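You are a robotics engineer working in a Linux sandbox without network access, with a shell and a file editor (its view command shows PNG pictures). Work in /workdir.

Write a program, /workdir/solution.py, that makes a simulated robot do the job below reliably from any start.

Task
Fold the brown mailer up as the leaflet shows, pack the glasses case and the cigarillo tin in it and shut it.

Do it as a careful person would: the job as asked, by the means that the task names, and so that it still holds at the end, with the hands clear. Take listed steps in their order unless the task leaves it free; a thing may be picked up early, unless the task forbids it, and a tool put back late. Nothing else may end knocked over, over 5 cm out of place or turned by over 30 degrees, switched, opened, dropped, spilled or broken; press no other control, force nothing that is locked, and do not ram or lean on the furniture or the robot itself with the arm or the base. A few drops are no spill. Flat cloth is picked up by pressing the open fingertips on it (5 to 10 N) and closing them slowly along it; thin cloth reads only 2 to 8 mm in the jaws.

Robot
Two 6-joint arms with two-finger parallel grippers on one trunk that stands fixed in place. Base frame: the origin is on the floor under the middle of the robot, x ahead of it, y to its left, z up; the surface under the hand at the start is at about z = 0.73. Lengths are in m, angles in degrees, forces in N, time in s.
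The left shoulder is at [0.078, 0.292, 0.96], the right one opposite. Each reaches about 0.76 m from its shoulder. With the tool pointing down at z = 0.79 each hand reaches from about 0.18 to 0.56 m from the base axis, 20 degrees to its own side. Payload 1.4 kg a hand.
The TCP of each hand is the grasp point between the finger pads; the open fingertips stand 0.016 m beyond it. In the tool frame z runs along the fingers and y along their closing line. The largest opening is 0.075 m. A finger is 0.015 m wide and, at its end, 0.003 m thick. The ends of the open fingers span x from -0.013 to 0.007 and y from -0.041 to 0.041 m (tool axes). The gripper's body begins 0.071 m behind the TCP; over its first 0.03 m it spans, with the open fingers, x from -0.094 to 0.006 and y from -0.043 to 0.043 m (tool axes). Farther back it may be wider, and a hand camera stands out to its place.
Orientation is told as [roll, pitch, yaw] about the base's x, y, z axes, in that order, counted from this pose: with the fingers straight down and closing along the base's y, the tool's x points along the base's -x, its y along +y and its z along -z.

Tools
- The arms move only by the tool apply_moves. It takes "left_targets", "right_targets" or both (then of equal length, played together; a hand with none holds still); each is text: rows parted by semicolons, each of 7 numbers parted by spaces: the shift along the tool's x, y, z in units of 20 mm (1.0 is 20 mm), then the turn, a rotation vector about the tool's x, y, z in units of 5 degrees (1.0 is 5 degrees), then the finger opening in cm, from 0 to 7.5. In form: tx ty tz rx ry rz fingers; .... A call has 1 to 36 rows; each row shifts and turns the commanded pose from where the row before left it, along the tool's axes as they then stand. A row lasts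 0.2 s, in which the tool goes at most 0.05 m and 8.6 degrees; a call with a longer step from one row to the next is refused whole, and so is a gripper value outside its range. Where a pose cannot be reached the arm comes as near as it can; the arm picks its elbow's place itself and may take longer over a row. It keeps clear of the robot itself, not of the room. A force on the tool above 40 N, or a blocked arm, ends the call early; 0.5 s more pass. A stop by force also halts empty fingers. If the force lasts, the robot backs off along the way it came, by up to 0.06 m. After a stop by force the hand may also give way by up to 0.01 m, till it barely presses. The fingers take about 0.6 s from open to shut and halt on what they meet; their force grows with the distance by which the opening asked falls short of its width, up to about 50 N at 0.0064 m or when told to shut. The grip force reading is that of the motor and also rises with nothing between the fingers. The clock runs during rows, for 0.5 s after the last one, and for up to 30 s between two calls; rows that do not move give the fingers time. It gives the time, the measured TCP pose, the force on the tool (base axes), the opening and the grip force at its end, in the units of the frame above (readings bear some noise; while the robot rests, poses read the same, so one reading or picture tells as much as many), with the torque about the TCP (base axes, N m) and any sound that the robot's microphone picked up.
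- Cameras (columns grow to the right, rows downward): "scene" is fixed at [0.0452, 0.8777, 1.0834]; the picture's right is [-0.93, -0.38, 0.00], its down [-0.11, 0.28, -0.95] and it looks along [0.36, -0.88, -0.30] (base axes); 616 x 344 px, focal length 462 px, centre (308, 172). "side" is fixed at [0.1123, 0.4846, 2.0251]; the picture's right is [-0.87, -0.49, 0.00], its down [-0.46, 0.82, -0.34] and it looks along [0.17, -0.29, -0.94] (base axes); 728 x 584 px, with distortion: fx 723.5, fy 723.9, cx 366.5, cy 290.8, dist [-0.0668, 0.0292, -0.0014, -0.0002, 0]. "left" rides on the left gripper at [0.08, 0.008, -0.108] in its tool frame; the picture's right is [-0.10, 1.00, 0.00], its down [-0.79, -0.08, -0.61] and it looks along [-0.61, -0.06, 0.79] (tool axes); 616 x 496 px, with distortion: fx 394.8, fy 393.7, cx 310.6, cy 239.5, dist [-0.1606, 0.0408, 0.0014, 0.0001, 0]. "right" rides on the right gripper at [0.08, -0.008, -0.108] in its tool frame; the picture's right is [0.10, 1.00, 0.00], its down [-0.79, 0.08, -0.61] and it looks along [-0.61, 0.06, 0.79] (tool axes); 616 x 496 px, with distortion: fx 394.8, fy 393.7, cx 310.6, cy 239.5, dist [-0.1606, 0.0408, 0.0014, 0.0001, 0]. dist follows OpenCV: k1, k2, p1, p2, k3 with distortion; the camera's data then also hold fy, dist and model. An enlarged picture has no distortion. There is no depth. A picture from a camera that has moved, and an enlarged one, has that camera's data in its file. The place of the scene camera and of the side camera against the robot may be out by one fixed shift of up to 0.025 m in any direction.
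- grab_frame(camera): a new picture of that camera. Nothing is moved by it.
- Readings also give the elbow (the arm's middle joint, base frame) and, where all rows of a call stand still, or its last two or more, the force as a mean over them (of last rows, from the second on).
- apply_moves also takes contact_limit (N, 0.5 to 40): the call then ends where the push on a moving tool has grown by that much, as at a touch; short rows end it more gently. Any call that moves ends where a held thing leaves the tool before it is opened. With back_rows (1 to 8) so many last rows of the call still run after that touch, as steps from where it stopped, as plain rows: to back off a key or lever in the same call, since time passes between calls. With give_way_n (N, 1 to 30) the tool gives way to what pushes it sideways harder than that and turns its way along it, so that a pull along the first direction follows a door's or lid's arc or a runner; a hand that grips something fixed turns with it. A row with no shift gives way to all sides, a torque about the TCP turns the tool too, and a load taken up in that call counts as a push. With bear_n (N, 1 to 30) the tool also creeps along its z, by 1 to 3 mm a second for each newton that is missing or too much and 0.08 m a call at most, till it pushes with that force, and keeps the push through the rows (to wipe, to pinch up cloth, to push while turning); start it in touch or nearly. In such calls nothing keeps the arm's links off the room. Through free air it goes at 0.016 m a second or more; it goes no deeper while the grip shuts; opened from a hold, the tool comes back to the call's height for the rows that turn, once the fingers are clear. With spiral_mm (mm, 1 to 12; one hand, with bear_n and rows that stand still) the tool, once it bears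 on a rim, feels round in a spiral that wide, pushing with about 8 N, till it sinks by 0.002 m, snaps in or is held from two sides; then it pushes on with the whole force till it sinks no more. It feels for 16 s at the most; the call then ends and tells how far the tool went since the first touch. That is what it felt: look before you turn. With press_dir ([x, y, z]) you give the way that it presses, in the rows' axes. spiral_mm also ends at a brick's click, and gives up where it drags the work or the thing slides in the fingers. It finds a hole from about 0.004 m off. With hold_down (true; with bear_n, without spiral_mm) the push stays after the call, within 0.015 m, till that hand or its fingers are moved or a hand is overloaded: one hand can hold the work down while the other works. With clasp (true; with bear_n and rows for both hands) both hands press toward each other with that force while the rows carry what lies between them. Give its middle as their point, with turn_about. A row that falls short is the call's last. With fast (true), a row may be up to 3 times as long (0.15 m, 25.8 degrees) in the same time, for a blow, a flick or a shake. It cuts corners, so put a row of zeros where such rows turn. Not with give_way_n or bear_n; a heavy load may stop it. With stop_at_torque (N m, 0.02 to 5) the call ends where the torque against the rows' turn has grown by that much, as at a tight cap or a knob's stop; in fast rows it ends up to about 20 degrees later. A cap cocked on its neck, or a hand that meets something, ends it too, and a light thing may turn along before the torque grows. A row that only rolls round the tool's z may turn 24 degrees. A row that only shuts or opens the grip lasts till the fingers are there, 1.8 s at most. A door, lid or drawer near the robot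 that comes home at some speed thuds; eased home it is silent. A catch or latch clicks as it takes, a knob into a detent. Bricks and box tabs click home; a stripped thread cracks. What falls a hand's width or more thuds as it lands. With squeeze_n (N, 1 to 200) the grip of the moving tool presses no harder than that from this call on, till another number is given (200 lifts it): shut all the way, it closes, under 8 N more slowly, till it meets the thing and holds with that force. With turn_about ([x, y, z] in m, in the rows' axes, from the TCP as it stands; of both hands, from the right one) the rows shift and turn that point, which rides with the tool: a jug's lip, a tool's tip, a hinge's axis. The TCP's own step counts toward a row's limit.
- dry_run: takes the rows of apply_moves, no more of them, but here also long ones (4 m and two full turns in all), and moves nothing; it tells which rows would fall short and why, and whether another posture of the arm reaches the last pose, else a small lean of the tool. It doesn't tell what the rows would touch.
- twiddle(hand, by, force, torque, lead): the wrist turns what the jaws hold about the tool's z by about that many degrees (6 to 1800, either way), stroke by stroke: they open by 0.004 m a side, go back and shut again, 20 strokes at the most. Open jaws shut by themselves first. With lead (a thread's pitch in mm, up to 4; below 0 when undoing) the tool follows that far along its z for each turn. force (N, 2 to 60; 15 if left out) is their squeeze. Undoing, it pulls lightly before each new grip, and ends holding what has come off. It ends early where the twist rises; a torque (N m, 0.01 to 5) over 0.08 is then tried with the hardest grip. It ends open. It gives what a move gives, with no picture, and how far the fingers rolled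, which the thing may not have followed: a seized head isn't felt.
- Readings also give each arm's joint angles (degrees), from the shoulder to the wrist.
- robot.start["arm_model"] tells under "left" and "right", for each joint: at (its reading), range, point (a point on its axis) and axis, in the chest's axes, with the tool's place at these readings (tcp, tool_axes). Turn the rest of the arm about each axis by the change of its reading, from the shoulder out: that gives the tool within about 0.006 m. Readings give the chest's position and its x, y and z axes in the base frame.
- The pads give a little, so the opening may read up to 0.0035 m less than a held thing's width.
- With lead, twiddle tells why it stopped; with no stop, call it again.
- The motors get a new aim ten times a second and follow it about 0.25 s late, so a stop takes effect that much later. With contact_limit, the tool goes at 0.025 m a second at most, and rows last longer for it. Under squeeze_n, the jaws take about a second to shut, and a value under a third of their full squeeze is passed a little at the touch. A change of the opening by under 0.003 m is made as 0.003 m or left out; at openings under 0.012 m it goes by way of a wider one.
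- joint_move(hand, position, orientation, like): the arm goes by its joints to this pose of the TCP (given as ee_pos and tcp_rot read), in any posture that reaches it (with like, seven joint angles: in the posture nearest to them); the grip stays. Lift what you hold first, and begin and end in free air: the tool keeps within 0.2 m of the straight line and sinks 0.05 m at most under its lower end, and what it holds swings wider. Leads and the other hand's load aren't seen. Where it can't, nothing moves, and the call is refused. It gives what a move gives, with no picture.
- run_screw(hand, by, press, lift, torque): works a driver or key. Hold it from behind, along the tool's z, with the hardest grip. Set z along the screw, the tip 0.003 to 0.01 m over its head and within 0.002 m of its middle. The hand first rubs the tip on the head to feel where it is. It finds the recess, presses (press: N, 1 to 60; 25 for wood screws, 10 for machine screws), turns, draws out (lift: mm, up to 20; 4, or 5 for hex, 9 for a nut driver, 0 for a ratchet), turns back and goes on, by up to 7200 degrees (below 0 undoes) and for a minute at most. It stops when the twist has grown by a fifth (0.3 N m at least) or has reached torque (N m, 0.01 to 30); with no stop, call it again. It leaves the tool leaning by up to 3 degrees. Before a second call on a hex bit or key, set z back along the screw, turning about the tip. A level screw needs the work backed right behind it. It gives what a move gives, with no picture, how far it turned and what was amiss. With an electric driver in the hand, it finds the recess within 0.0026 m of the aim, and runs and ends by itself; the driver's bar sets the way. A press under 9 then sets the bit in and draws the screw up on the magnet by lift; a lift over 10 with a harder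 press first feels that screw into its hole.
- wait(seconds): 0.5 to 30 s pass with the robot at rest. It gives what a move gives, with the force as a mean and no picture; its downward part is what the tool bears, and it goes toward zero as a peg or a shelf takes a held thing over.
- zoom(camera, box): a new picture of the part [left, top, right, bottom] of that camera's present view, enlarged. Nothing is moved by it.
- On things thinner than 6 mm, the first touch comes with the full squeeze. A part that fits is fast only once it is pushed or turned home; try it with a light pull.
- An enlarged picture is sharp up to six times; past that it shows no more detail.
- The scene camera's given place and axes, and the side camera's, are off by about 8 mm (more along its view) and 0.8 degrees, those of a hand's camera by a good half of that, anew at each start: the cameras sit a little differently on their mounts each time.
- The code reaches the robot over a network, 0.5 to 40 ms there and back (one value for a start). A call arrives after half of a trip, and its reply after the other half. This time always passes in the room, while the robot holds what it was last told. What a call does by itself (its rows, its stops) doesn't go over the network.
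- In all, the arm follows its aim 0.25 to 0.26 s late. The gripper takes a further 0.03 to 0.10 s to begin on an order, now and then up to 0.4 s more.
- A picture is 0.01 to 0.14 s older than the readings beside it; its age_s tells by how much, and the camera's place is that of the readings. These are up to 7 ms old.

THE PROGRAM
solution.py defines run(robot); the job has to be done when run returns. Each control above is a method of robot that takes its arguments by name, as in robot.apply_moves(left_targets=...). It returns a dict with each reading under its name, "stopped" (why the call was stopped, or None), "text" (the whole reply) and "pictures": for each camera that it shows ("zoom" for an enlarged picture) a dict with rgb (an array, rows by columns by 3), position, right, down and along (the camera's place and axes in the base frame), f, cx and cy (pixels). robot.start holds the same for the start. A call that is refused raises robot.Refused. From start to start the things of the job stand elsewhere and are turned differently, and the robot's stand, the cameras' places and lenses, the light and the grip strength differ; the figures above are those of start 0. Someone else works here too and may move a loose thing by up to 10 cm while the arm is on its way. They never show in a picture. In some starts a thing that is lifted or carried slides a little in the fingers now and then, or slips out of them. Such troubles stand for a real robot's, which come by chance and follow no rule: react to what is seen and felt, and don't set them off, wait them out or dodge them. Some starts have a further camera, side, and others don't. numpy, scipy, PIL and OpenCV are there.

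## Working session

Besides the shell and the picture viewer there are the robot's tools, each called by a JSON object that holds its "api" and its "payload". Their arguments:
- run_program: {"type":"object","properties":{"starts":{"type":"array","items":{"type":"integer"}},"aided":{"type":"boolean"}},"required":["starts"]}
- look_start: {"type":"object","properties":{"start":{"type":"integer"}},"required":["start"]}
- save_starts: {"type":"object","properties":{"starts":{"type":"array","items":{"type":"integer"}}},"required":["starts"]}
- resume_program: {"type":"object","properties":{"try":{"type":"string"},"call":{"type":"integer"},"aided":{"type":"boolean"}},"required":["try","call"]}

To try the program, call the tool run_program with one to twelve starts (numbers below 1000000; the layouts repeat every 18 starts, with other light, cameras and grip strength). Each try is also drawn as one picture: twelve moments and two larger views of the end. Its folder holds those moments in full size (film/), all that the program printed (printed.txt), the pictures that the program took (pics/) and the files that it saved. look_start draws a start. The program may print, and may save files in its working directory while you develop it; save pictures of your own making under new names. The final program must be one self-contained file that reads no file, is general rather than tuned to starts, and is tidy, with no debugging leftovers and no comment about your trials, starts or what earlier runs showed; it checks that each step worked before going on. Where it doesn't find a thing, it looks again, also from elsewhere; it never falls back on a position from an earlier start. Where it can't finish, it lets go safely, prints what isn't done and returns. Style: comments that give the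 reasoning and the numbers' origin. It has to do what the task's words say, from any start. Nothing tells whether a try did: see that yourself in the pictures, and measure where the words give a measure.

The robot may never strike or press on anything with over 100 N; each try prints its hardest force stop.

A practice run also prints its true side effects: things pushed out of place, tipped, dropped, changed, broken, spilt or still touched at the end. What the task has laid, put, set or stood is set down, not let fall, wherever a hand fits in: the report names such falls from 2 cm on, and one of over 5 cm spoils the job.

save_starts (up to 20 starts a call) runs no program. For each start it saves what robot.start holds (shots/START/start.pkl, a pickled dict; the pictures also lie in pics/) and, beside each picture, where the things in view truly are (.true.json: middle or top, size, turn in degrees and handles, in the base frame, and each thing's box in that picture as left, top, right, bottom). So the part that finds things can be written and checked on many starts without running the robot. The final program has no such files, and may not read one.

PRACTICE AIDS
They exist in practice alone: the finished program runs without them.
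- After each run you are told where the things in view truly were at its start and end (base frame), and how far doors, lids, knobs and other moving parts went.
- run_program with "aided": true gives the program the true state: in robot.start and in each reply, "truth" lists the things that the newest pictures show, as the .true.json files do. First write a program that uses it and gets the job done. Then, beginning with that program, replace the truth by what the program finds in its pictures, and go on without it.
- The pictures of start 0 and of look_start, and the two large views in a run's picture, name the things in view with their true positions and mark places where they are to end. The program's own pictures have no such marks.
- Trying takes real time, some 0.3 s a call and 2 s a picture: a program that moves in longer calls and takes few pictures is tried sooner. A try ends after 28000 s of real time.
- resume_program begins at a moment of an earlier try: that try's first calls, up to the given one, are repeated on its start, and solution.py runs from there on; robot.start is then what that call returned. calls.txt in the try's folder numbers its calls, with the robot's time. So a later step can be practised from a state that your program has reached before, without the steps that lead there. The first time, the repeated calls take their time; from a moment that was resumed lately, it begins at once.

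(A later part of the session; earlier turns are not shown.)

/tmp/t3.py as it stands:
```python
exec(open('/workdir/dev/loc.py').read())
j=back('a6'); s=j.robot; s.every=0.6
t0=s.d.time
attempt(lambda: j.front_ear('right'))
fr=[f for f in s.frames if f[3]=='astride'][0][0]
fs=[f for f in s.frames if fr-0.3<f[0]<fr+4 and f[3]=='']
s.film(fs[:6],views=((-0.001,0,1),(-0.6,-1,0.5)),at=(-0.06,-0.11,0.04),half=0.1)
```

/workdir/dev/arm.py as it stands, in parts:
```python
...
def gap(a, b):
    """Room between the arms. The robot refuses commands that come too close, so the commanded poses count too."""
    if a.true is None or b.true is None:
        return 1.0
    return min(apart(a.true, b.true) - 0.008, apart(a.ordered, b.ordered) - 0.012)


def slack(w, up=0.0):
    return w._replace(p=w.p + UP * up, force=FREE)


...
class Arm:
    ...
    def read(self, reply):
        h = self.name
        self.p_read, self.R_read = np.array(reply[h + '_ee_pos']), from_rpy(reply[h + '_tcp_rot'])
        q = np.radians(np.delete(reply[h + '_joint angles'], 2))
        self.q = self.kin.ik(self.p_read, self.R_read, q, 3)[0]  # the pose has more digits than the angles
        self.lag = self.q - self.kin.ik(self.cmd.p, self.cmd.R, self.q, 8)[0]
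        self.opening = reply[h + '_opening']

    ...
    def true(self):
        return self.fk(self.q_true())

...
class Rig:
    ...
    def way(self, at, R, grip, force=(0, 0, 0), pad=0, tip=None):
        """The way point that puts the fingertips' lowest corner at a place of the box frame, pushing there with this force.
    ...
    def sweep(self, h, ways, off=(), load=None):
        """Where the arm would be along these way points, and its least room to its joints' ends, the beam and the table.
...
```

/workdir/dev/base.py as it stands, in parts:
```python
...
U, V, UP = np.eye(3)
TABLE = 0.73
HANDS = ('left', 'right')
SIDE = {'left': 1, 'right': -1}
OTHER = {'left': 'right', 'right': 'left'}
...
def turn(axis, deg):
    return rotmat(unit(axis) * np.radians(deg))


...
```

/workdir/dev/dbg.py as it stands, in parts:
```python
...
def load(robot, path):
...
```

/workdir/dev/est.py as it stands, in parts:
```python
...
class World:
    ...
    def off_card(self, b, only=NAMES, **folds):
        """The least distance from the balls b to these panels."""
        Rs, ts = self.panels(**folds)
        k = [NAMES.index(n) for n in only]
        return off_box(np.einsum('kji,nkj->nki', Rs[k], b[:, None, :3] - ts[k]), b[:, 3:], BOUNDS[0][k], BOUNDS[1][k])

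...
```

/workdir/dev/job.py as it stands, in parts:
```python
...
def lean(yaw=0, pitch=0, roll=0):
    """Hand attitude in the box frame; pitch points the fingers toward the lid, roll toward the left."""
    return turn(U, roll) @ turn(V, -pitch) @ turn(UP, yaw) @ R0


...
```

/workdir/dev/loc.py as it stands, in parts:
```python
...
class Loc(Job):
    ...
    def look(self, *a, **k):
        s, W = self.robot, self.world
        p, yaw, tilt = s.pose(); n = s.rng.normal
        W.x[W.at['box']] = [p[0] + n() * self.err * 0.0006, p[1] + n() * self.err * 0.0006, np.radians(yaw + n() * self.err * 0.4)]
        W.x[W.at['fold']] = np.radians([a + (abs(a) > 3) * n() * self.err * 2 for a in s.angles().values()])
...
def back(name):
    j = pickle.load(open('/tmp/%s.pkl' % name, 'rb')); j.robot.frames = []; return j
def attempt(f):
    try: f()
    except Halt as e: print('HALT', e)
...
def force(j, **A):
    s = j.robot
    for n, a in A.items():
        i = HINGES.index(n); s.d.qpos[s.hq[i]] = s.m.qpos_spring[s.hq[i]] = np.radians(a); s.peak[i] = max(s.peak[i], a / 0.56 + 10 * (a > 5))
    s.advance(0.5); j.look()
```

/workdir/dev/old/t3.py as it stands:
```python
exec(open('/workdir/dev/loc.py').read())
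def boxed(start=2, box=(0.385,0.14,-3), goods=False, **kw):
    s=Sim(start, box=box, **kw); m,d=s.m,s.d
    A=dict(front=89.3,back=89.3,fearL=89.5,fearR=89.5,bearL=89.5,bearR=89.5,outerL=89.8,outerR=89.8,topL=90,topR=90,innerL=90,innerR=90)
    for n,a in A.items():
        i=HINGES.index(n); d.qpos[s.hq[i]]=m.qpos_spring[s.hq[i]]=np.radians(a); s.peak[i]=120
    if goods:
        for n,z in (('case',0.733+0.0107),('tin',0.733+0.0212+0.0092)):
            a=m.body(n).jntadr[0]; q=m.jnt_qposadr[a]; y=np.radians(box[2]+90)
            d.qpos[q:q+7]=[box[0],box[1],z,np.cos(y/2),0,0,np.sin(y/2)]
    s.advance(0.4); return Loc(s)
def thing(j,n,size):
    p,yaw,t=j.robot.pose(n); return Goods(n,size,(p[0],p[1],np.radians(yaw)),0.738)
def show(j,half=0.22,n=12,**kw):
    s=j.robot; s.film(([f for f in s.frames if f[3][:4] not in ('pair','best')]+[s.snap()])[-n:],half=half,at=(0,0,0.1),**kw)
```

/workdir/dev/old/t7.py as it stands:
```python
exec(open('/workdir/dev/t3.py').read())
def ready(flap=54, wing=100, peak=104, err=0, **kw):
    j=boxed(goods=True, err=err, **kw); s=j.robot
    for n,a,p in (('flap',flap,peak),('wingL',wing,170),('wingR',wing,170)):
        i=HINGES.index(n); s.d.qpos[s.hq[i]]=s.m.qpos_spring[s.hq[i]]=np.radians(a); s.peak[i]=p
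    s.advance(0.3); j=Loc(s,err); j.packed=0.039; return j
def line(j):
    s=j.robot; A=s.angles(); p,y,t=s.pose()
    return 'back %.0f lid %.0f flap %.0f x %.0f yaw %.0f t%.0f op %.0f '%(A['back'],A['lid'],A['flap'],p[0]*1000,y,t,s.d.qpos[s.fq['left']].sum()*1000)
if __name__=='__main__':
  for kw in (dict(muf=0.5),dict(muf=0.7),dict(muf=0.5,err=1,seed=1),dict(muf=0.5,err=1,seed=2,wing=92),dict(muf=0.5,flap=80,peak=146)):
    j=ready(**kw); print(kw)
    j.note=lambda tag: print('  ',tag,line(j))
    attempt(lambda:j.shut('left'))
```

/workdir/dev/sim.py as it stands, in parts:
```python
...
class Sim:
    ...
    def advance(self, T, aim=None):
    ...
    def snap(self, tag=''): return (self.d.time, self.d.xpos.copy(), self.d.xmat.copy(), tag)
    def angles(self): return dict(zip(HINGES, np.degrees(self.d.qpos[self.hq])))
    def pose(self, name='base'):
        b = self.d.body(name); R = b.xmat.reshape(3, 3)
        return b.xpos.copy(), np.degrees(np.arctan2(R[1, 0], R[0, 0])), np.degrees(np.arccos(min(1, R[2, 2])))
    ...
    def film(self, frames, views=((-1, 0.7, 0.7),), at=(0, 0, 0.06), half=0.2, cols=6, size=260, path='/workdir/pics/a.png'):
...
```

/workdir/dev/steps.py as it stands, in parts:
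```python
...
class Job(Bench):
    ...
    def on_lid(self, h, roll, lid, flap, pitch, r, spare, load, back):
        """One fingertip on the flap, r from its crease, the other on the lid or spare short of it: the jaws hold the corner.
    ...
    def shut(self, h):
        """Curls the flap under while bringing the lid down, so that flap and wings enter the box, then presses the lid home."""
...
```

```bash
cd /workdir/dev; cat dbg.py t7.py all.sh
```

```text
import pickle, sys, time, traceback
np.set_printoptions(precision=1, suppress=True, linewidth=200)
SHORT = {'front wall': 'front', 'back wall': 'back', 'lid': 'lid'}
for _s, _n in LETTER.items():
    SHORT.update({_s + ' front ear': 'fear' + _n, _s + ' back ear': 'bear' + _n, _s + ' outer wall': 'outer' + _n, _s + ' wall top': 'top' + _n, _s + ' inner wall': 'inner' + _n, _s + ' lid wing': 'wing' + _n})
def truth(r):
    return {t['name'].replace('brown mailer', '').strip() or 'box': t for t in r.get('truth') or []}
def tangles(T):
    return {SHORT.get(n, 'flap' if 'flap' in n else n): t['now'] for n, t in T.items() if 'now' in t}
class Counted:
    npic = 0
    def __init__(self, robot, n=0): self._r, self.n, self.start, self.Refused, self.last, self.pics, self.T = robot, n, robot.start, robot.Refused, robot.start, {}, truth(robot.start)
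    def __getattr__(self, k):
        def f(**kw):
            r = getattr(self._r, k)(**kw); self.n += 1
            if 'time_s' in r: self.last = r
            self.npic += len(r.get('pictures') or ())
            self.T = {**self.T, **truth(r)}
            if r.get('stopped'): log('   STOP', r['stopped'][:150])
            if 'click' in r.get('text', '') or 'thud' in r.get('text', ''): log('   SOUND', re.findall(r'click|thud', r['text']))
            return r
        return f
def log(*a, show=False):
    s = ' '.join(map(str, a)); open('log.txt', 'a').write(s + '\n')
    if show: print(s)
FIX = True
class Job(Job):
    def __init__(self, robot):
        super().__init__(Counted(robot)); self.shown = {}; self.k = 0
    def changes(self):
        T = self.robot.T; new = {n: a for n, a in tangles(T).items() if abs(a - self.shown.get(n, 0)) > 0.9}; self.shown.update(new); b = T.get('box')
        s = ' '.join('%s=%.0f' % x for x in new.items())
        for n in ['box'] + list(GOODS):
            if n in T:
                t = '%s %.0f %.0f%s %.0f t%.0f' % (n[-4:], *np.array(T[n]['centre'][:2]) * 1000, '' if n == 'box' else ' %.0f' % (T[n]['centre'][2] * 1000), T[n].get('yaw', 0) + 90, T[n].get('tilt', 0))
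                if self.shown.get('_' + n) != t: s += ' ' + t; self.shown['_' + n] = t
        return s
    def where(self):
        f = sys._getframe(2)
        while f.f_code.co_name in ('work', 'push_over') and f.f_back: f = f.f_back
        return '%5.1f #%d %s:%d' % (self.robot.last['time_s'], self.robot.n, f.f_code.co_name, f.f_lineno)
    def move(self, ways, *a, **k):
        try: super().move(ways, *a, **k)
        finally:
            out = []
            for h in ways:
                arm = self.arm[h]; p, R = arm.true(); Rb = self.world.frame()[0]
                out.append('%s %s e%s g%.0f F%s' % (h[0], self.to_box(p + R @ TIP).round().astype(int), ((p + R @ TIP - arm.aim.p - arm.aim.R @ TIP) @ Rb * 1000).round().astype(int), arm.opening * 1000, (np.array(self.robot.last[h + '_ft_force']) @ Rb).round().astype(int)))
            log(self.where(), '|', self.changes(), '|', re.sub(r'\[ +', '[', re.sub(' +', ' ', ' '.join(out))))
    def masked(self, view):
        view.n = self.robot.npic
        return super().masked(view)
    def errors(self):
        T = self.robot.T; W = self.world
        if 'box' not in T: return None, {}
        box = np.r_[T['box']['centre'][:2], np.radians(T['box']['yaw'] + 90)]; A = W.angles()
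        return box, {n: A[n] - a for n, a in tangles(T).items() if n in A}
    def record(self, kind, pre, views, args, where):
        W = self.world; box, E = self.errors()
        slim = [{k: cv2.imencode('.png', a)[1] if k == 'hidden' else a for k, a in vars(v).items() if k not in ('rgb', 'warm', 'light')} for v in views]
        pickle.dump(dict(kind=kind, where=where, pre=pre, post=(W.x.copy(), W.P.copy()), views=slim, args=args, box=box, folds=tangles(self.robot.T)), open('looks.pkl', 'ab'))
        if box is None: return log(where, kind, 'm%.2f' % W.match(views), W.pose * [1000, 1000, 57.3], ' '.join('%s=%.0f' % x for x in W.angles().items() if abs(x[1]) > 2))
        d = (W.pose - box) * [1000, 1000, 57.3]; bad = {}
        for n in 'LR':
            if 'top' + n in E and 'inner' + n in E: E['top' + n] += E.pop('inner' + n)
        bad = [n for n, e in E.items() if abs(e) > 9]
        log(where, kind.upper(), 'm%.2f' % W.match(views), 'box', d, ' '.join('%s%+.0f' % x for x in E.items() if abs(x[1]) > 2.5), 'FIXED' * bool(FIX and bad))
        if FIX:
            for n in bad:
                for m in [n] + ['inner' + n[-1]] * (n[:3] == 'top'): W.reset(W.hinge(m), np.radians(tangles(self.robot.T)[m]), 0.03)
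    def close_up(self):
        v = super().close_up(); self.seen.append(v); return v
    seen = []
    def view(self, name):
        v = super().view(name); self.seen.append(v); return v
    def look(self, slid=1.5, sd=8, **folds):
        W = self.world; pre = W.x.copy(), W.P.copy(), list(W.doubted); self.seen = []; t = time.process_time()
        try: return super().look(slid, sd, **folds)
        finally: self.record('look', pre, self.seen, (slid, sd, folds), self.where() + ' %.1fs' % (time.process_time() - t)); self.seen = []
    def calibrate(self):
        W = self.world; pre = W.x.copy(), W.P.copy(), list(W.doubted); self.seen = []
        pickle.dump({h: vars(k) for h, k in W.kin.items()}, open('kin.pkl', 'wb'))
        try: super().calibrate()
        finally: self.record('calib', pre, self.seen, (), self.where()); self.seen = []
        log('arms', *[np.degrees(W.x[W.at[h]][:6]) for h in HANDS], *[W.x[W.at[h + ' cam'][:3]] * 1000 for h in HANDS], {n: p * [1000, 1000, 57.3] for n, p in self.goods.items()})
    def hold(self, h, w):
        log('   hold', h, self.to_box(w.p + w.R @ TIP).round(), Rotation.from_matrix(self.world.frame()[0].T @ w.R @ R0.T).as_euler('xyz', degrees=True).round()); super().hold(h, w)
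    def pair(self, *a, **k):
        o = super().pair(*a, **k); log('   option', o); return o
    def best(self, *a, **k):
        o = super().best(*a, **k); log('   best', o); return o
    def recover(self, trouble, creases):
        log('%5.1f #%d TROUBLE' % (self.robot.last['time_s'], self.robot.n), str(trouble)[:90], show=True); super().recover(trouble, creases)
    def attempt(self, what, *a):
        log('--', self.k, what, '#%d' % self.robot.n)
        try: super().attempt(what, *a)
        except Halt: raise
        except Exception:
            log(traceback.format_exc()); print('ERROR'); raise Halt('error')
        self.k += 1; r, self.robot, self.seen = self.robot, None, []
        pickle.dump(dict(n=r.n, T=r.T, world={k: v for k, v in vars(self.world).items() if k != 'kin'}, kin={h: vars(k) for h, k in self.world.kin.items()}, scene=vars(self.scene),
                         arm={h: {k: tuple(v) if k in ('aim', 'cmd') else v for k, v in vars(a).items() if k not in ('world', 'kin')} for h, a in self.arm.items()},
                         extra={k: v for k, v in vars(self).items() if k not in ('robot', 'world', 'arm', 'scene')}), open('s%d.pkl' % self.k, 'wb'))
        self.robot = r
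def load(robot, path):
    d = pickle.load(open(path, 'rb'))
    def make(cls, v): o = object.__new__(cls); vars(o).update(v); return o
    j = make(Job, d['extra']); j.robot = Counted(robot, d['n']); j.robot.T = d['T']; j.scene = make(View, d['scene'])
    j.world = make(World, d['world']); j.world.kin = {h: make(Kin, d['kin'][h]) for h in HANDS}; j.arm = {}
    for h in HANDS:
        a = j.arm[h] = make(Arm, d['arm'][h]); a.aim, a.cmd, a.world, a.kin = Way(*a.aim), Way(*a.cmd), j.world, j.world.kin[h]
    pickle.dump(d['kin'], open('kin.pkl', 'wb'))
    return j
RESUME, LAST = None, 99
def run(robot):
    job = load(robot, RESUME) if RESUME else Job(robot)
    todo = job.steps()[job.k:LAST]
    try:
        while todo:
            job.attempt(*todo[0]); todo.pop(0)
    except Halt as why:
        log('Not done: %s (%s).' % (todo[0][0], why), show=True)
    try:
        job.hands_off()
        for h in HANDS: job.park(h)
    except (Halt, robot.Refused) as why:
        log('The hands could not be parked (%s).' % why, show=True)
    log('END %.0f s' % job.robot.last['time_s'], show=True)
exec(open('/workdir/dev/loc.py').read())
import os, multiprocessing as mp
def one(k):
    j=back('a16'); s=j.robot; rng=np.random.default_rng(k); s.rng=rng; j.loud=False; j.err=1
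    if k:
        mu=rng.uniform(.4,.6)
        for g in range(s.m.ngeom):
            if s.gname[g]=='table' or s.gname[g] in NAMES: s.m.geom_friction[g,0]=mu
        for h in HANDS: s.off[h]=np.radians([0.2,0.2,0.25,0.4,0.4,0.8])*rng.normal(size=6)
        s.k0=s.k0*rng.uniform(.8,1.2)*rng.uniform(.9,1.1,len(s.k0))
    if os.environ.get('PRE'):
        force(j,lid=55,flap=50); s.peak[HINGES.index('lid')]=88; s.peak[HINGES.index('flap')]=110
    j.look(); p0=s.pose()[0].copy(); rec=[]
    def adv(T,aim=None):
        Sim.advance(s,T,aim); A=s.angles(); rec.append((A['lid'],A['flap'],(s.pose()[0]-p0)[0]*1000,s.pose()[1]))
    s.advance=adv
    try: j.shut('left')
    except Halt as e: print(k,e)
    r=np.array(rec); i0=0
    at=lambda l: r[np.nonzero(r[:,0]<l)[0][-1] if os.environ.get('PRE') and (r[:,0]<l).any() else np.argmax(r[:,0]>l)]
    if k==int(os.environ.get('SHOW',-1)):
        print(r[::4].round().astype(int).tolist()); del s.advance; s.film((s.frames+[s.snap()])[-12:],half=0.2,views=((0,1,0.1),))
    return '%d mu%.2f '%(k,s.m.geom_friction[0,0])+' '.join('%d:%.0f/%.0f'%(l,*at(l)[1:3]) for l in (25,40,50,57,63))+' peak %.0f end lid %.0f flap %.0f yaw %.0f'%(r[:,1].max(),*r[-1,:2],r[-1,3])
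with mp.Pool(2) as P: print('\n'.join(P.map(one,range(int(sys.argv[1]),int(sys.argv[2])))))
#!/bin/bash
# all.sh [extra python line] : debug build ; all.sh final : final build
cd /workdir/dev
if [ "$1" = final ]; then ./mk.sh base.py body.py vis.py est.py arm.py job.py steps.py; else echo "$1" > /tmp/extra.py; ./mk.sh base.py body.py vis.py est.py arm.py job.py steps.py dbg.py /tmp/extra.py; fi
```

```bash
cd /workdir/dev; cat loc.py | cut -c1-260; sed -n 1,200p sim.py | grep -n "def \|peak\|rest" | cut -c1-220
```

```text
import sys, time, copy, pickle, traceback
sys.path.insert(0, '/workdir/dev')
from sim import Sim
for f in 'base body vis est arm job steps'.split(): exec(compile(open('/workdir/dev/%s.py' % f).read(), f, 'exec'))
np.set_printoptions(precision=1, suppress=True, linewidth=220)
GIVE = np.zeros(6); FLEX = 0
def find_goods(world, views, name, floor):
    p, yaw, tilt = views[0].pose(name.split()[-1]); return np.array([p[0], p[1], np.radians(yaw)])
class Loc(Job):
    loud = False
    def __init__(self, sim, err=0):
        Job.__init__(self, sim); self.err = err
        for h in HANDS:
            self.world.x[self.world.at[h]] = 0; self.arm[h].sync(sim.start)
            sim.off[h] = err * np.radians([0.12, 0.12, 0.15, 0.25, 0.25, 0.6]) * sim.rng.normal(size=6)
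        self.look()
    def view(self, h): return self.robot
    def inside(self, name, views): return np.abs(self.to_box(self.robot.pose(name.split()[-1])[0])).max() < 45
    def survey(self):
        self.look(); self.goods = {n: find_goods(0, [self.robot], n, 0) for n in GOODS}
    def calibrate(self):
        self.survey(); self.board = dict(self.goods); self.table = np.ones(CELLS.shape[:2], np.float32)
        if getattr(self, 'foot', None): self.table = np.maximum(self.foot - CELLS[..., 0], 0).astype(np.float32)
        for h in HANDS: self.park(h)
    def look(self, *a, **k):
        s, W = self.robot, self.world
        p, yaw, tilt = s.pose(); n = s.rng.normal
        W.x[W.at['box']] = [p[0] + n() * self.err * 0.0006, p[1] + n() * self.err * 0.0006, np.radians(yaw + n() * self.err * 0.4)]
        W.x[W.at['fold']] = np.radians([a + (abs(a) > 3) * n() * self.err * 2 for a in s.angles().values()])
    def move(self, *a, **k):
        f = sys._getframe(1)
        while f.f_code.co_name in ('work', 'push_over') and f.f_back: f = f.f_back
        try: Job.move(self, *a, **k)
        finally:
            if f.f_code.co_name not in ('travel', 'lift_off', 'hold'): self.note('%s:%d' % (f.f_code.co_name, f.f_lineno), self.loud)
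    def note(self, tag, show=True):
        s = self.robot; p, yaw, tilt = s.pose(); s.frames.append(s.snap(tag[:30]))
        for k in [k for k in s.touch if k[0] == 'board' and k[1] in ('case', 'tin')]: del s.touch[k]
        t = s.touched()
        if show: print('%5.1f %s | %s | box %.0f %.0f %.1f t%.0f | %s' % (s.d.time, tag, self.changes(), p[0] * 1000, p[1] * 1000, yaw, tilt, t if self.loud else ''))
    def recover(self, trouble, creases):
        print('   TROUBLE', trouble); Job.recover(self, trouble, creases)
def _ch(self):
    old = getattr(self, 'shown', {}); new = {n: a for n, a in self.robot.angles().items() if abs(a - old.get(n, 0)) > 1.5}; self.shown = {**old, **new}
    return ' '.join('%s=%.0f' % x for x in new.items())
Loc.changes = _ch
def keep(j, name): pickle.dump(j, open('/tmp/%s.pkl' % name, 'wb'))
def back(name):
    j = pickle.load(open('/tmp/%s.pkl' % name, 'rb')); j.robot.frames = []; return j
def attempt(f):
    try: f()
    except Halt as e: print('HALT', e)
def why(j, h, ways, other=None):
    kin = j.arm[h].kin; q = kin.guess(ways[0].p)
    for w in ways:
        q, err = kin.ik(w.p, w.R, q); b = balls(kin, q, w.grip)
        print('  ', h, j.to_box(w.p), 'err %.3f' % err, np.degrees(q).round(), 'beam %.3f' % off_box(b[:, :3], b[:, 3], *BEAM), 'card %.3f' % j.world.off_card(b), '' if other is None else 'other %.3f' % apart(b, other))
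import mujoco
def contacts(j, pat):
    s = j.robot; f = np.zeros(6); out = []
    for i, c in enumerate(s.d.contact):
        n = s.gname[c.geom1] + '/' + s.gname[c.geom2]
        if pat in n:
            mujoco.mj_contactForce(s.m, s.d, i, f)
            if f[0] > 0.02: out.append('%s at %s n%s N%.1f T%.1f' % (n, j.to_box(c.pos), (c.frame[:3] @ j.world.frame()[0] * 10).round(), f[0], np.hypot(f[1], f[2])))
    return '; '.join(out)
def trace(j, fn, t0=0, t1=1e9):
    s = j.robot
    def adv(T, aim=None):
        Sim.advance(s, T, aim)
        if t0 <= s.d.time <= t1: print('   %.1f' % s.d.time, fn())
    s.advance = adv
def fvec(j, pat):
    s = j.robot; f = np.zeros(6); out = []
    for i, c in enumerate(s.d.contact):
        n = s.gname[c.geom1] + '/' + s.gname[c.geom2]
        if pat in n:
            mujoco.mj_contactForce(s.m, s.d, i, f)
            if f[0] > 0.02: out.append('%s %s F%s' % (n, j.to_box(c.pos).round(), -(f[:3] @ c.frame.reshape(3, 3)) @ j.world.frame()[0]))
    return '; '.join(out)
def force(j, **A):
    s = j.robot
    for n, a in A.items():
        i = HINGES.index(n); s.d.qpos[s.hq[i]] = s.m.qpos_spring[s.hq[i]] = np.radians(a); s.peak[i] = max(s.peak[i], a / 0.56 + 10 * (a > 5))
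    s.advance(0.5); j.look()
4:def to_rpy(R): return Rotation.from_matrix(R @ R0.T).as_euler('xyz', degrees=True)
11:def boxv(x, y, z): return np.array([(a, b, c) for a in x for b in y for c in z], float)
12:def cyl(c, ax, r, a, b, n=10):
15:def finger():
22:    def __init__(self, start=8, box=None, k=0.00126/0.262, seed=0, mu=0.5, muf=0.7, err=0.0, neg=60, lock=True):
34:        def G(name, v, col, extra):
37:        def panel(n):
87:        self.hq = np.array([adr(n) for n in HINGES]); self.k0 = m.jnt_stiffness[[m.joint(n).id for n in HINGES]].copy(); self.hj = [m.joint(n).id for n in HINGES]; self.peak = np.zeros(16); self.relax = np.zeros(16)
105:    def __getstate__(self): return vars(self)
106:    def advance(self, T, aim=None):
114:            th = np.degrees(d.qpos[self.hq]); rest = np.degrees(m.qpos_spring[self.hq])
115:            self.peak = np.maximum(self.peak, np.abs(th))
116:            fwd = np.maximum(15, 7 + 0.44 * self.peak); e = th - rest
117:            rev = np.minimum(fwd, 27.5); new = np.clip(rest, th - fwd, th + rev); e = th - new
132:    def snap(self, tag=''): return (self.d.time, self.d.xpos.copy(), self.d.xmat.copy(), tag)
133:    def angles(self): return dict(zip(HINGES, np.degrees(self.d.qpos[self.hq])))
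134:    def pose(self, name='base'):
137:    def touched(self):
140:    def reply(self, text='', stopped=None):
152:    def apply_moves(self, left_targets=None, right_targets=None, squeeze_n=None, **kw):
166:    def wait(self, seconds):
168:    def draw(self, fr, eye, at, half, size=300):
189:    def film(self, frames, views=((-1, 0.7, 0.7),), at=(0, 0, 0.06), half=0.2, cols=6, size=260, path='/workdir/pics/a.png'):
```

```bash
cd /workdir/dev; time SHOW=0 python3 t7.py 0 2
```

```text
1 the lid sprang open
[[0, 54, 0, -1], [0, 54, 0, -1], [0, 54, 0, -1], [0, 54, -1, -1], [0, 54, -1, -1], [0, 54, -1, -1], [0, 54, -1, -1], [0, 54, -2, -1], [0, 54, -2, -1], [0, 54, -2, -1], [0, 54, -2, -1], [0, 54, -2, -1], [0, 54, -3, -1], [0, 54, -3, -2], [0, 54, -3, -2], [0, 54, -3, -2], [5, 65, -3, -2], [9, 92, -4, -2], [13, 107, -4, -2], [22, 116, -4, -2], [37, 116, -4, -2], [44, 116, -3, -1], [54, 115, -2, -1], [67, 110, -1, -1], [77, 90, -13, -2], [98, 80, -21, -2], [99, 79, -21, -2], [99, 79, -22, -2], [74, 90, -24, -2], [70, 66, -24, -2], [83, 59, -22, -2], [94, 15, -21, -2], [98, -9, -21, -2], [98, -14, -21, -2], [99, -17, -21, -2], [99, -20, -20, -2], [92, -6, -20, -2], [57, 2, -22, -2]]
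0 mu0.50 25:115/-4 40:116/-4 50:115/-3 57:115/-2 63:110/-1 peak 116 end lid 57 flap 2 yaw -2
1 mu0.50 25:82/-16 40:54/-0 50:54/-0 57:54/-0 63:54/-0 peak 82 end lid 14 flap 58 yaw -3
real	0m11.723s
user	0m18.211s
sys	0m0.126s
```

```bash
cd /workdir/dev; sed -n 100,131p sim.py | cut -c1-240; sed -n 186,198p sim.py | cut -c1-200; cat > /tmp/x.py <<'E'
exec(open('/workdir/dev/loc.py').read())
j=back('a16'); s=j.robot; j.loud=False
print({k:round(v) for k,v in s.angles().items()})
fr=[]
def adv(T,aim=None):
    Sim.advance(s,T,aim); A=s.angles()
    if A['lid']>45 or fr: fr.append(s.snap('%.0f %.0f f%.0f t%.0f'%(A['lid'],A['flap'],A['front'],s.pose()[2])))
s.advance=adv
attempt(lambda:j.shut('left'))
del s.advance
s.film(fr[:48:4],half=0.13,views=((0,1,0.1),),size=220)
E
python3 /tmp/x.py
```

```text
                a = unit(c[0]); fs.append((p[np.argsort(np.arctan2(c @ np.cross(e[:3], a), c @ a))], e[:3]))
            self.faces[n] = fs
        self.gname = [m.geom(i).name for i in range(m.ngeom)]
        self.lock, self.frames, self.every, self.touch, self.sound = lock, [], None, {}, []
        self.advance(0.1); self.start = dict(self.reply(), arm_model=st['arm_model'], pictures={'scene': st['pictures']['scene']}, **{'chest position': st['chest position']})
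    def __getstate__(self): return vars(self)
    def advance(self, T, aim=None):
        m, d = self.m, self.d; n = max(1, int(round(T / 0.02))); c0 = d.ctrl.copy()
        for k in range(n):
            for i, h in enumerate(HANDS):
                if aim and h in aim: d.ctrl[7 * i:7 * i + 6] = c0[7 * i:7 * i + 6] + (aim[h] - self.kin[h].at + self.off[h] - c0[7 * i:7 * i + 6]) * (k + 1) / n
                now = d.qpos[self.fq[h][0]]; g = self.grip[h] / 2 - 0.0005 * (self.grip[h] == 0); c = d.ctrl[7 * i + 6]
                d.ctrl[7 * i + 6] = max(np.clip(g, c - 0.0013, c + 0.0013), now - 2 * self.squeeze[h] / 30000 - (0.0003 if d.qvel[m.joint(h + 'fp').dofadr[0]] < -0.003 else 0))
            mujoco.mj_step(m, d, 10)
            th = np.degrees(d.qpos[self.hq]); rest = np.degrees(m.qpos_spring[self.hq])
            self.peak = np.maximum(self.peak, np.abs(th))
            fwd = np.maximum(15, 7 + 0.44 * self.peak); e = th - rest
            rev = np.minimum(fwd, 27.5); new = np.clip(rest, th - fwd, th + rev); e = th - new
            new += (np.maximum(e - 0.87 * fwd, 0) + np.minimum(e + 0.6 * rev, 0)) * 0.02 / 1.7
            m.qpos_spring[self.hq] = np.radians(new); m.jnt_stiffness[self.hj] = self.k0 * 15 / fwd
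            A = dict(zip(HINGES, th))
            for sd in 'LR':
                if self.lock and not d.eq_active[m.equality('lock' + sd).id] and abs(A['outer' + sd] - 90) < 6 and A['outer' + sd] + A['top' + sd] + A['inner' + sd] > 266:
                    d.eq_active[[m.equality('lock' + sd).id, m.equality('lockb' + sd).id]] = 1; self.sound.append('click')
            if k % 5 == 0:
                f = np.zeros(6); tot = {}
                for ci in np.nonzero((m.geom_contype[d.contact.geom1] > 1) | (m.geom_contype[d.contact.geom2] > 1) | (m.geom_bodyid[d.contact.geom1] > 1))[0]:
                    c = d.contact[ci]; mujoco.mj_contactForce(m, d, ci, f)
                    key = tuple(sorted((self.gname[c.geom1], self.gname[c.geom2]))); tot[key] = tot.get(key, 0) + f[0]
                for key, v in tot.items():
                    if v > 0.05: self.touch[key] = max(self.touch.get(key, 0), v)
            if self.every and int(round(d.time / 0.02)) % int(self.every / 0.02) == 0: self.frames.append(self.snap())
                I[k] = np.minimum(col, 255); I[k & (mk == 2)] = col * 0.45
        cv2.putText(im, '%.1f %s' % (fr[0], fr[3]), (2, 12), 0, 0.42, (0, 0, 200), 1)
        return im
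    def film(self, frames, views=((-1, 0.7, 0.7),), at=(0, 0, 0.06), half=0.2, cols=6, size=260, path='/workdir/pics/a.png'):
        b = self.m.body('base').id; rows = []
        for a in range(0, len(frames), cols):
            for e in views:
                r = []
                for fr in frames[a:a + cols]:
                    R = frames[0][2][b].reshape(3, 3); R = rotmat(UP * np.arctan2(R[1, 0], R[0, 0])); c = np.r_[frames[0][1][b][:2], 0.73] + R @ at
                    r.append(self.draw(fr, c + R @ e, c, half, size))
                rows.append(np.hstack(r + [r[0] * 0] * (cols - len(r))))
        cv2.imwrite(path, np.vstack(rows))
{'front': 89, 'back': 83, 'lid': 0, 'flap': 54, 'fearL': 90, 'bearL': 90, 'outerL': 89, 'topL': 84, 'innerL': 84, 'wingL': 103, 'fearR': 90, 'bearR': 90, 'outerR': 89, 'topR': 90, 'innerR': 77, 'wingR': 102}
```

View /workdir/pics/a.png

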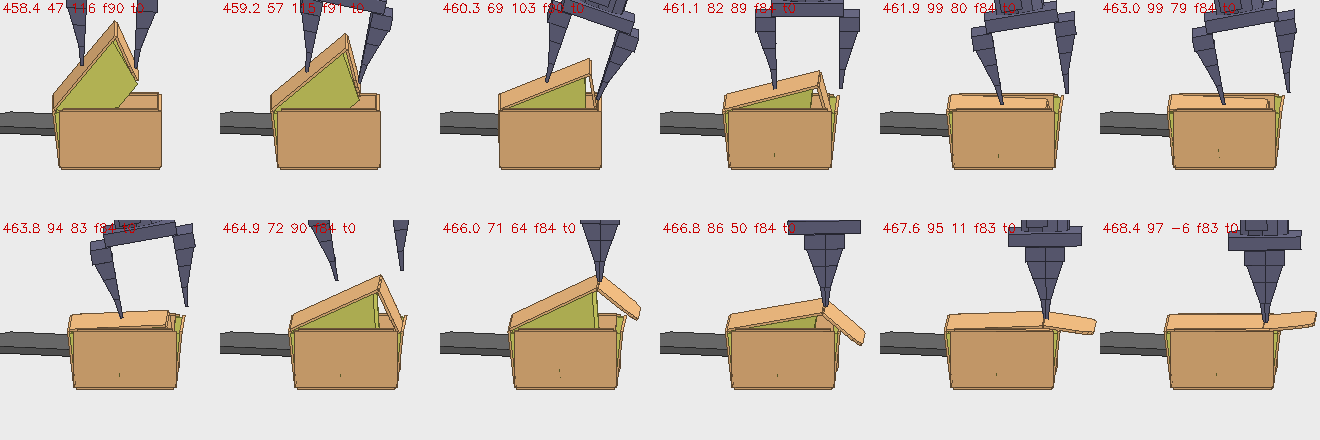

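```bash
cd /workdir/runs; tail -22 046_start2/printed.txt | cut -c1-250; echo; grep -v "travel\|lift_off\|hold:\|let_go" 049_start16/log.txt | sed -n '/^-- 16/,$p' | head -16 | cut -c1-220; python3 - <<'E'
import pickle
d=pickle.load(open('/workdir/runs/049_start16/s16.pkl','rb'))
for n,t in d['T'].items():
    if n in('lid','front wall','back wall') or 'flap' in n or 'wing' in n: print(n,{k:v for k,v in t.items() if k not in('box','name')})
E
```

```text
left joints allow a turn about the tool's z of: [50.0, -200.0]
chest position: [-0.0002, -0.0002, 0.9599]
chest axes: [[1.0, 0.0, 0.0002], [0.0, 1.0, 0.0001], [-0.0002, -0.0001, 1.0]]time_s: 524.4
left_ee_pos: [0.3522, 0.1448, 0.9195]
left_tcp_rot: [2.8, -21.9, -94.4]
left_ft_force: [-0.4, 0.1, -0.7]
left_torque: [0.01, -0.03, -0.03]
left_opening: 0.0
left_grasp_force: 40.1
left_joint angles: [25.0, 7.9, 0.0, 109.3, 52.0, 70.6, -67.0]
left_elbow: [0.111, 0.276, 1.221]
right_ee_pos: [0.2982, -0.2521, 0.9719]
right_tcp_rot: [-0.9, -0.5, -2.2]
right_ft_force: [-0.7, -0.1, -0.5]
right_torque: [0.05, 0.0, 0.03]
right_opening: 0.0749
right_grasp_force: 0.0
right_joint angles: [9.9, 2.7, 0.0, 103.6, 73.4, 91.0, 12.1]
right_elbow: [0.0919, -0.2942, 1.224]
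left joints allow a turn about the tool's z of: [50.0, -190.0]
chest position: [-0.0001, -0.0001, 0.9599]
chest axes: [[1.0, 0.0, 0.0], [0.0, 1.0, 0.0], [0.0, 0.0, 1.0]]

-- 16 shut the lid #487
   best (20, 0)
756.6 #494 shut:1690 0.4s LOOK m0.95 box [-0.5  0.9  0.2] topL+7 fearL-5 bearL-8 fearR-3 topR+7 bearR+3 
763.5 #495 shut:1692 | front=91 back=91 lid=74 flap=83 box 388 168 -1 t0 case 385 165 743 -1 t0  tin 381 168 763 0 t0 | l [-31 -4 82] e[-9 0 -2] g50 F[-1 0 3]
766.6 #496 shut:1693 | lid=86 flap=50 box 390 168 -1 t0 case 387 166 743 -1 t0  tin 382 169 763 0 t0 | l [-40 -2 80] e[4 2 2] g75 F[-1 1 12]
768.3 #497 shut:1694 | lid=54 case 386 166 743 -1 t0 | l [-36 -3 125] e[8 1 -2] g75 F[0 -1 -2]
768.3 #500 shut:1696 13.6s LOOK m0.79 box [-1.7  0.5  0.4] topL+7 fearL-5 bearL-8 wingL-121 fearR-4 front-3 topR+8 lid+34 bearR+3 flap-94 wingR-89 FIXED
768.3 #500 TROUBLE the lid sprang open
784.3 #505 recover:1748 3.5s LOOK m0.97 box [-1.4  1.   0.6] topL+7 fearL-6 bearL-8 fearR-5 topR+8 bearR+4 flap-3 
   best (0, 0)
791.6 #510 shut:1690 0.4s LOOK m0.96 box [-1.6  0.7  0.6] topL+8 fearL-6 bearL-9 fearR-6 topR+8 bearR+4 
799.0 #511 shut:1692 | lid=80 flap=78 box 401 168 -1 t0 case 395 166 743 -1 t0  tin 390 169 763 0 t0 | l [-30 2 74] e[-9 2 -9] g52 F[0 -1 0]
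802.1 #512 shut:1693 | lid=86 flap=49 case 396 166 743 -1 t0 | l [-42 1 80] e[2 1 4] g75 F[-3 0 11]
803.9 #513 shut:1694 | lid=56 box 400 168 -1 t0 case 395 166 743 -1 t0 | l [-39 0 123] e[5 0 -4] g75 F[-1 0 -1]
803.9 #516 shut:1696 12.4s LOOK m0.78 box [-0.1  0.9  0.4] topL+8 fearL-6 bearL-9 wingL-121 fearR-6 topR+8 lid+32 bearR+4 flap-89 wingR-90 FIXED
803.9 #516 TROUBLE the lid sprang open
left lid wing {'centre': [0.41, 0.251, 0.859], 'handles': [[0.385, 0.248, 0.871]], 'moves': 'turns', 'axis': [0.01, 0.0, 1.0], 'pivot': [0.435, 0.254, 0.857], 'now': 98.0, 'shut_open': [90.0, 0.0]}
front wall {'centre': [0.315, 0.169, 0.765], 'moves': 'turns', 'axis': [0.02, 1.0, 0.0], 'pivot': [0.315, 0.169, 0.731], 'now': 90.0, 'shut_open': [90.0, 0.0]}
back wall {'centre': [0.433, 0.167, 0.768], 'moves': 'turns', 'axis': [-0.02, -1.0, 0.0], 'pivot': [0.433, 0.167, 0.733], 'now': 89.2, 'shut_open': [90.0, 0.0]}
lid {'centre': [0.432, 0.167, 0.859], 'moves': 'turns', 'axis': [-0.02, -1.0, 0.0], 'pivot': [0.433, 0.167, 0.801], 'now': 0.5, 'shut_open': [90.0, 0.0]}
tuck flap {'centre': [0.408, 0.168, 0.935], 'handles': [[0.39, 0.168, 0.949]], 'moves': 'turns', 'axis': [-0.02, -1.0, 0.0], 'pivot': [0.432, 0.167, 0.916], 'now': 50.7, 'shut_open': [90.0, 0.0]}
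right lid wing {'centre': [0.407, 0.085, 0.859], 'handles': [[0.382, 0.09, 0.871]], 'moves': 'turns', 'axis': [-0.01, 0.0, -1.0], 'pivot': [0.432, 0.08, 0.857], 'now': 99.9, 'shut_open': [90.0, 0.0]}
```

```bash
cd /workdir/runs; grep -a "lid=\|flap=" 046_start2/printed.txt | tail -14 | cut -c1-230
```

```text
375.2 #253 set | lid=-4 box 384 145 -2 t0 | [-90. 275. 221.] F[-2. -1. -1.] [-4.  4.  9.] F[-0. -1.  5.]
378.2 #257 rest | lid=-3 box 384 145 -2 t0 | [-90. 275. 221.] F[-2. -2. -1.] [-27. -18.  93.] F[ 3.  3. -0.]
427.3 #294 gripped | flap=-2 lid=-2 box 384 145 -2 t0 | [-57.  46.  44.] F[-0.  1. 11.] [ 71. -46. 205.] F[-1. -2.  0.]
435.8 #297 over | flap=104 box 384 145 -2 t0 | [-58.  46.  44.] F[ 2.  2. 10.] [ 44. -46. 175.] F[-3. -1.  1.]
441.4 #302 free | flap=57 box 384 145 -2 t0 | [-57.  46.  44.] F[0. 2. 8.] [  41. -107.  188.] F[ 1.  2. -2.]
453.1 #308 over | wingR=172 lid=1 box 384 143 -3 t0 | [-57.  45.  44.] F[0. 1. 8.] [ 59. -55. 125.] F[1. 4. 2.]
461.3 #317 free | lid=-1 box 384 143 -3 t0 | [-55.  77.  98.] F[-0. -1. -1.] [  56. -133.  123.] F[ 3.  1. -1.]
507.8 #341 bent | flap=115 lid=24 back=91 box 383 143 -3 t0 | [  2.  -8. 139.] F[-1.  2.  8.] [ -63. -399.  222.] F[ 0.  0. -1.]
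512.4 #344 entered | flap=113 lid=71 box 387 144 -3 t0 | [-26.  -6.  83.] F[ 0. -0.  2.] [ -64. -399.  224.] F[ 1. -0. -1.]
515.5 #346 down | lid=91 flap=88 box 387 144 -3 t0 | [-40.  -2.  74.] F[-2.  0.  7.] [ -64. -399.  224.] F[-0. -0. -2.]
```

```bash
cd /workdir/dev; python3 - <<'E'
s=open('t7.py').read()
s=s.replace("    if os.environ.get('PRE'):\n","    force(j,front=90,back=89.5); s.k0[[0,1]]*=30; s.peak[[0,1]]=20\n    if os.environ.get('PRE'):\n")
s=s.replace("print(r[::4].round().astype(int).tolist()); del s.advance; s.film((s.frames+[s.snap()])[-12:],half=0.2,views=((0,1,0.1),))",
 "del s.advance; a,b,c=map(int,os.environ.get('FR','0,60,5').split(',')); i=np.argmax(np.abs(r[:,1]-r[0,1])>3); s.film(fr[i+a:i+b:c],half=0.14,at=(0,0,.1),size=200,views=((0,1,0.1),))")
s=s.replace("rec=[]","rec=[]; fr=[]").replace("s.pose()[1]))\n","s.pose()[1])); fr.append(s.snap('%.0f %.0f %.0f'%rec[-1][:3]))\n")
open('t7.py','w').write(s)
E
SHOW=1 FR=0,36,3 python3 t7.py 0 4
```

```text
0 the lid sprang open
2 the lid sprang open
3 the lid sprang open
0 mu0.50 25:117/-7 40:54/-0 50:54/-0 57:54/-0 63:54/-0 peak 117 end lid 6 flap 63 yaw -3
1 mu0.50 25:115/-5 40:116/-1 50:115/3 57:116/4 63:104/-10 peak 117 end lid 78 flap 98 yaw -4
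2 mu0.45 25:54/-0 40:54/-0 50:54/-0 57:54/-0 63:54/-0 peak 117 end lid 7 flap 61 yaw -1
3 mu0.42 25:115/-13 40:54/-0 50:54/-0 57:54/-0 63:54/-0 peak 117 end lid 7 flap 62 yaw -3
```

View /workdir/pics/a.png

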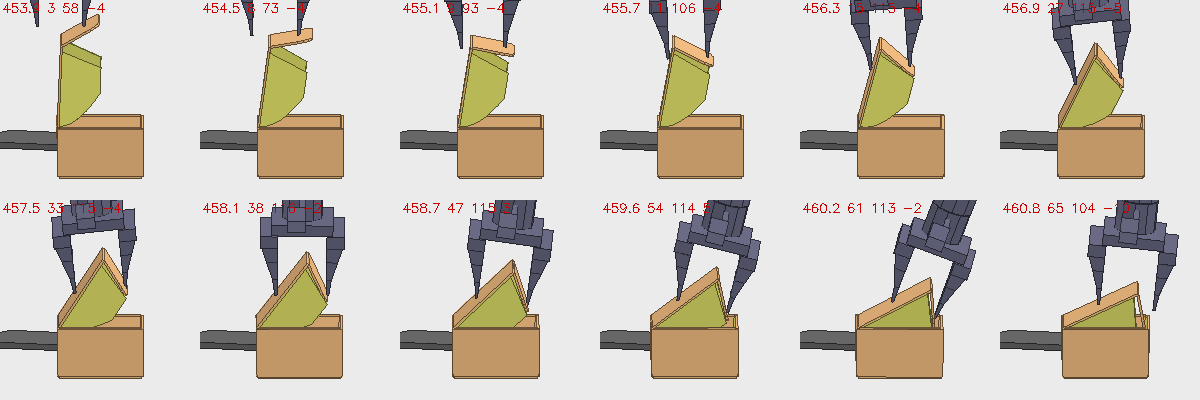

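```bash
cd /workdir/dev; SHOW=2 FR=8,32,2 python3 t7.py 2 3
```

```text
2 the lid sprang open
2 mu0.45 25:54/-0 40:54/-0 50:54/-0 57:54/-0 63:54/-0 peak 117 end lid 7 flap 61 yaw -1
```

View /workdir/pics/a.png

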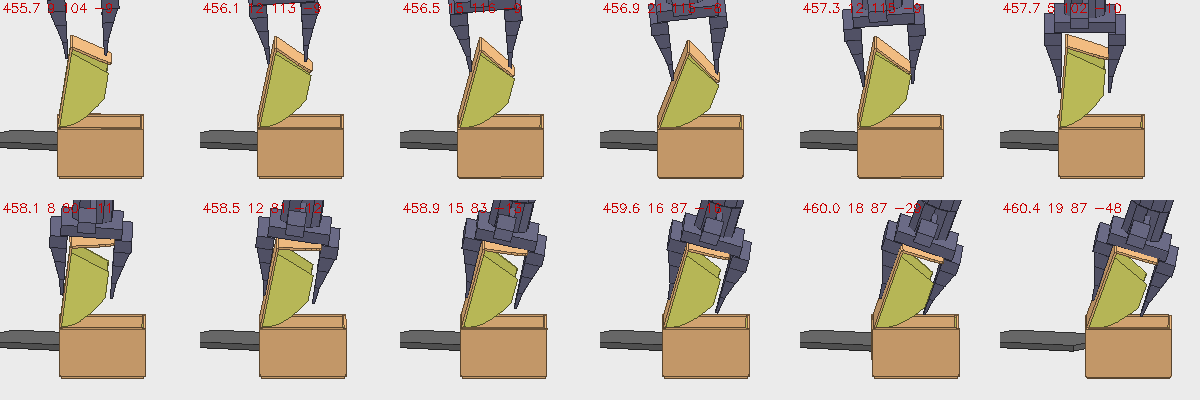

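```bash
cd /workdir/dev; cat > /tmp/x.py <<'E'
exec(open('/workdir/dev/loc.py').read())
j=back('a16'); s=j.robot; force(j,front=90,back=89.5); j.err=0; j.look(); print(j.world.pose)
keys=[(0,55,0,42,26,0,0),(22,114,-6,42,0,.9,1.5),(34,117,-8,42,0,.9,1.5),(46,117,-6,42,0,.9,2),(62,117,8,42,0,.9,2.5)]
for h in HANDS:
    g=OTHER[h]; sg=SIDE[g]
    mine={r:j.sweep(h,[slack(j.on_lid(h,r,*keys[0]),.015)]+[j.on_lid(h,r,*k) for k in keys]) for r in (0,10,20,30,40)}
    print(h,{r:round(m.spare*1000) for r,m in mine.items()})
    out=[]
    for v in (0,25,50,75):
      for yaw in (90,-90,60,-60,120,-120):
        for tilt in (15,25,35):
          for roll in (0,20,35,50):
            w=j.way((65,sg*v,0),turn(V,tilt)@lean(sg*yaw,0,-sg*roll),0,-10*UP); b=j.sweep(g,[w])
            if b.spare<=0: continue
            up=b.true[b.true[:,2]>TABLE+.03]; c=j.world.off_card(up)
            if c<0: continue
            r=max(mine,key=lambda r:min(mine[r].spare,gap(mine[r],b)))
            out.append((round(1000*min(b.spare,mine[r].spare,gap(mine[r],b))),round(c*1000),v,yaw,tilt,roll,r))
    for v in (0,25,50,75): print('  ',sorted([o for o in out if o[2]==v])[::-1][:6])
E
python3 /tmp/x.py
```

```text
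[ 0.4  0.2 -0. ]
left {0: 5, 10: 13, 20: 21, 30: 27, 40: 31}
   []
   []
   [(11, 8, 50, -60, 25, 50, 40), (1, 1, 50, 60, 25, 35, 40)]
   [(24, 10, 75, -60, 25, 50, 40), (19, 4, 75, -60, 15, 50, 40), (7, 1, 75, 60, 25, 35, 40)]
right {0: -1109, 10: -1093, 20: -1079, 30: -1053, 40: -1020}
   [(-1020, 8, 0, -60, 25, 35, 40), (-1020, 4, 0, -60, 25, 50, 40), (-1020, 2, 0, -60, 25, 20, 40)]
   [(-1020, 9, 25, -60, 25, 20, 40), (-1020, 8, 25, -60, 25, 35, 40), (-1020, 4, 25, -60, 25, 50, 40)]
   [(-1020, 9, 50, -60, 25, 20, 40), (-1020, 8, 50, -60, 25, 50, 40), (-1020, 8, 50, -60, 25, 35, 40), (-1020, 1, 50, 60, 25, 35, 40), (-1020, 0, 50, 90, 25, 35, 40), (-1020, 0, 50, -60, 15, 50, 40)]
   [(-1020, 11, 75, -60, 25, 35, 40), (-1020, 9, 75, -60, 25, 20, 40), (-1020, 6, 75, 90, 25, 20, 40), (-1020, 5, 75, 120, 25, 35, 40), (-1020, 5, 75, 90, 25, 35, 40), (-1020, 4, 75, -60, 15, 50, 40)]
```

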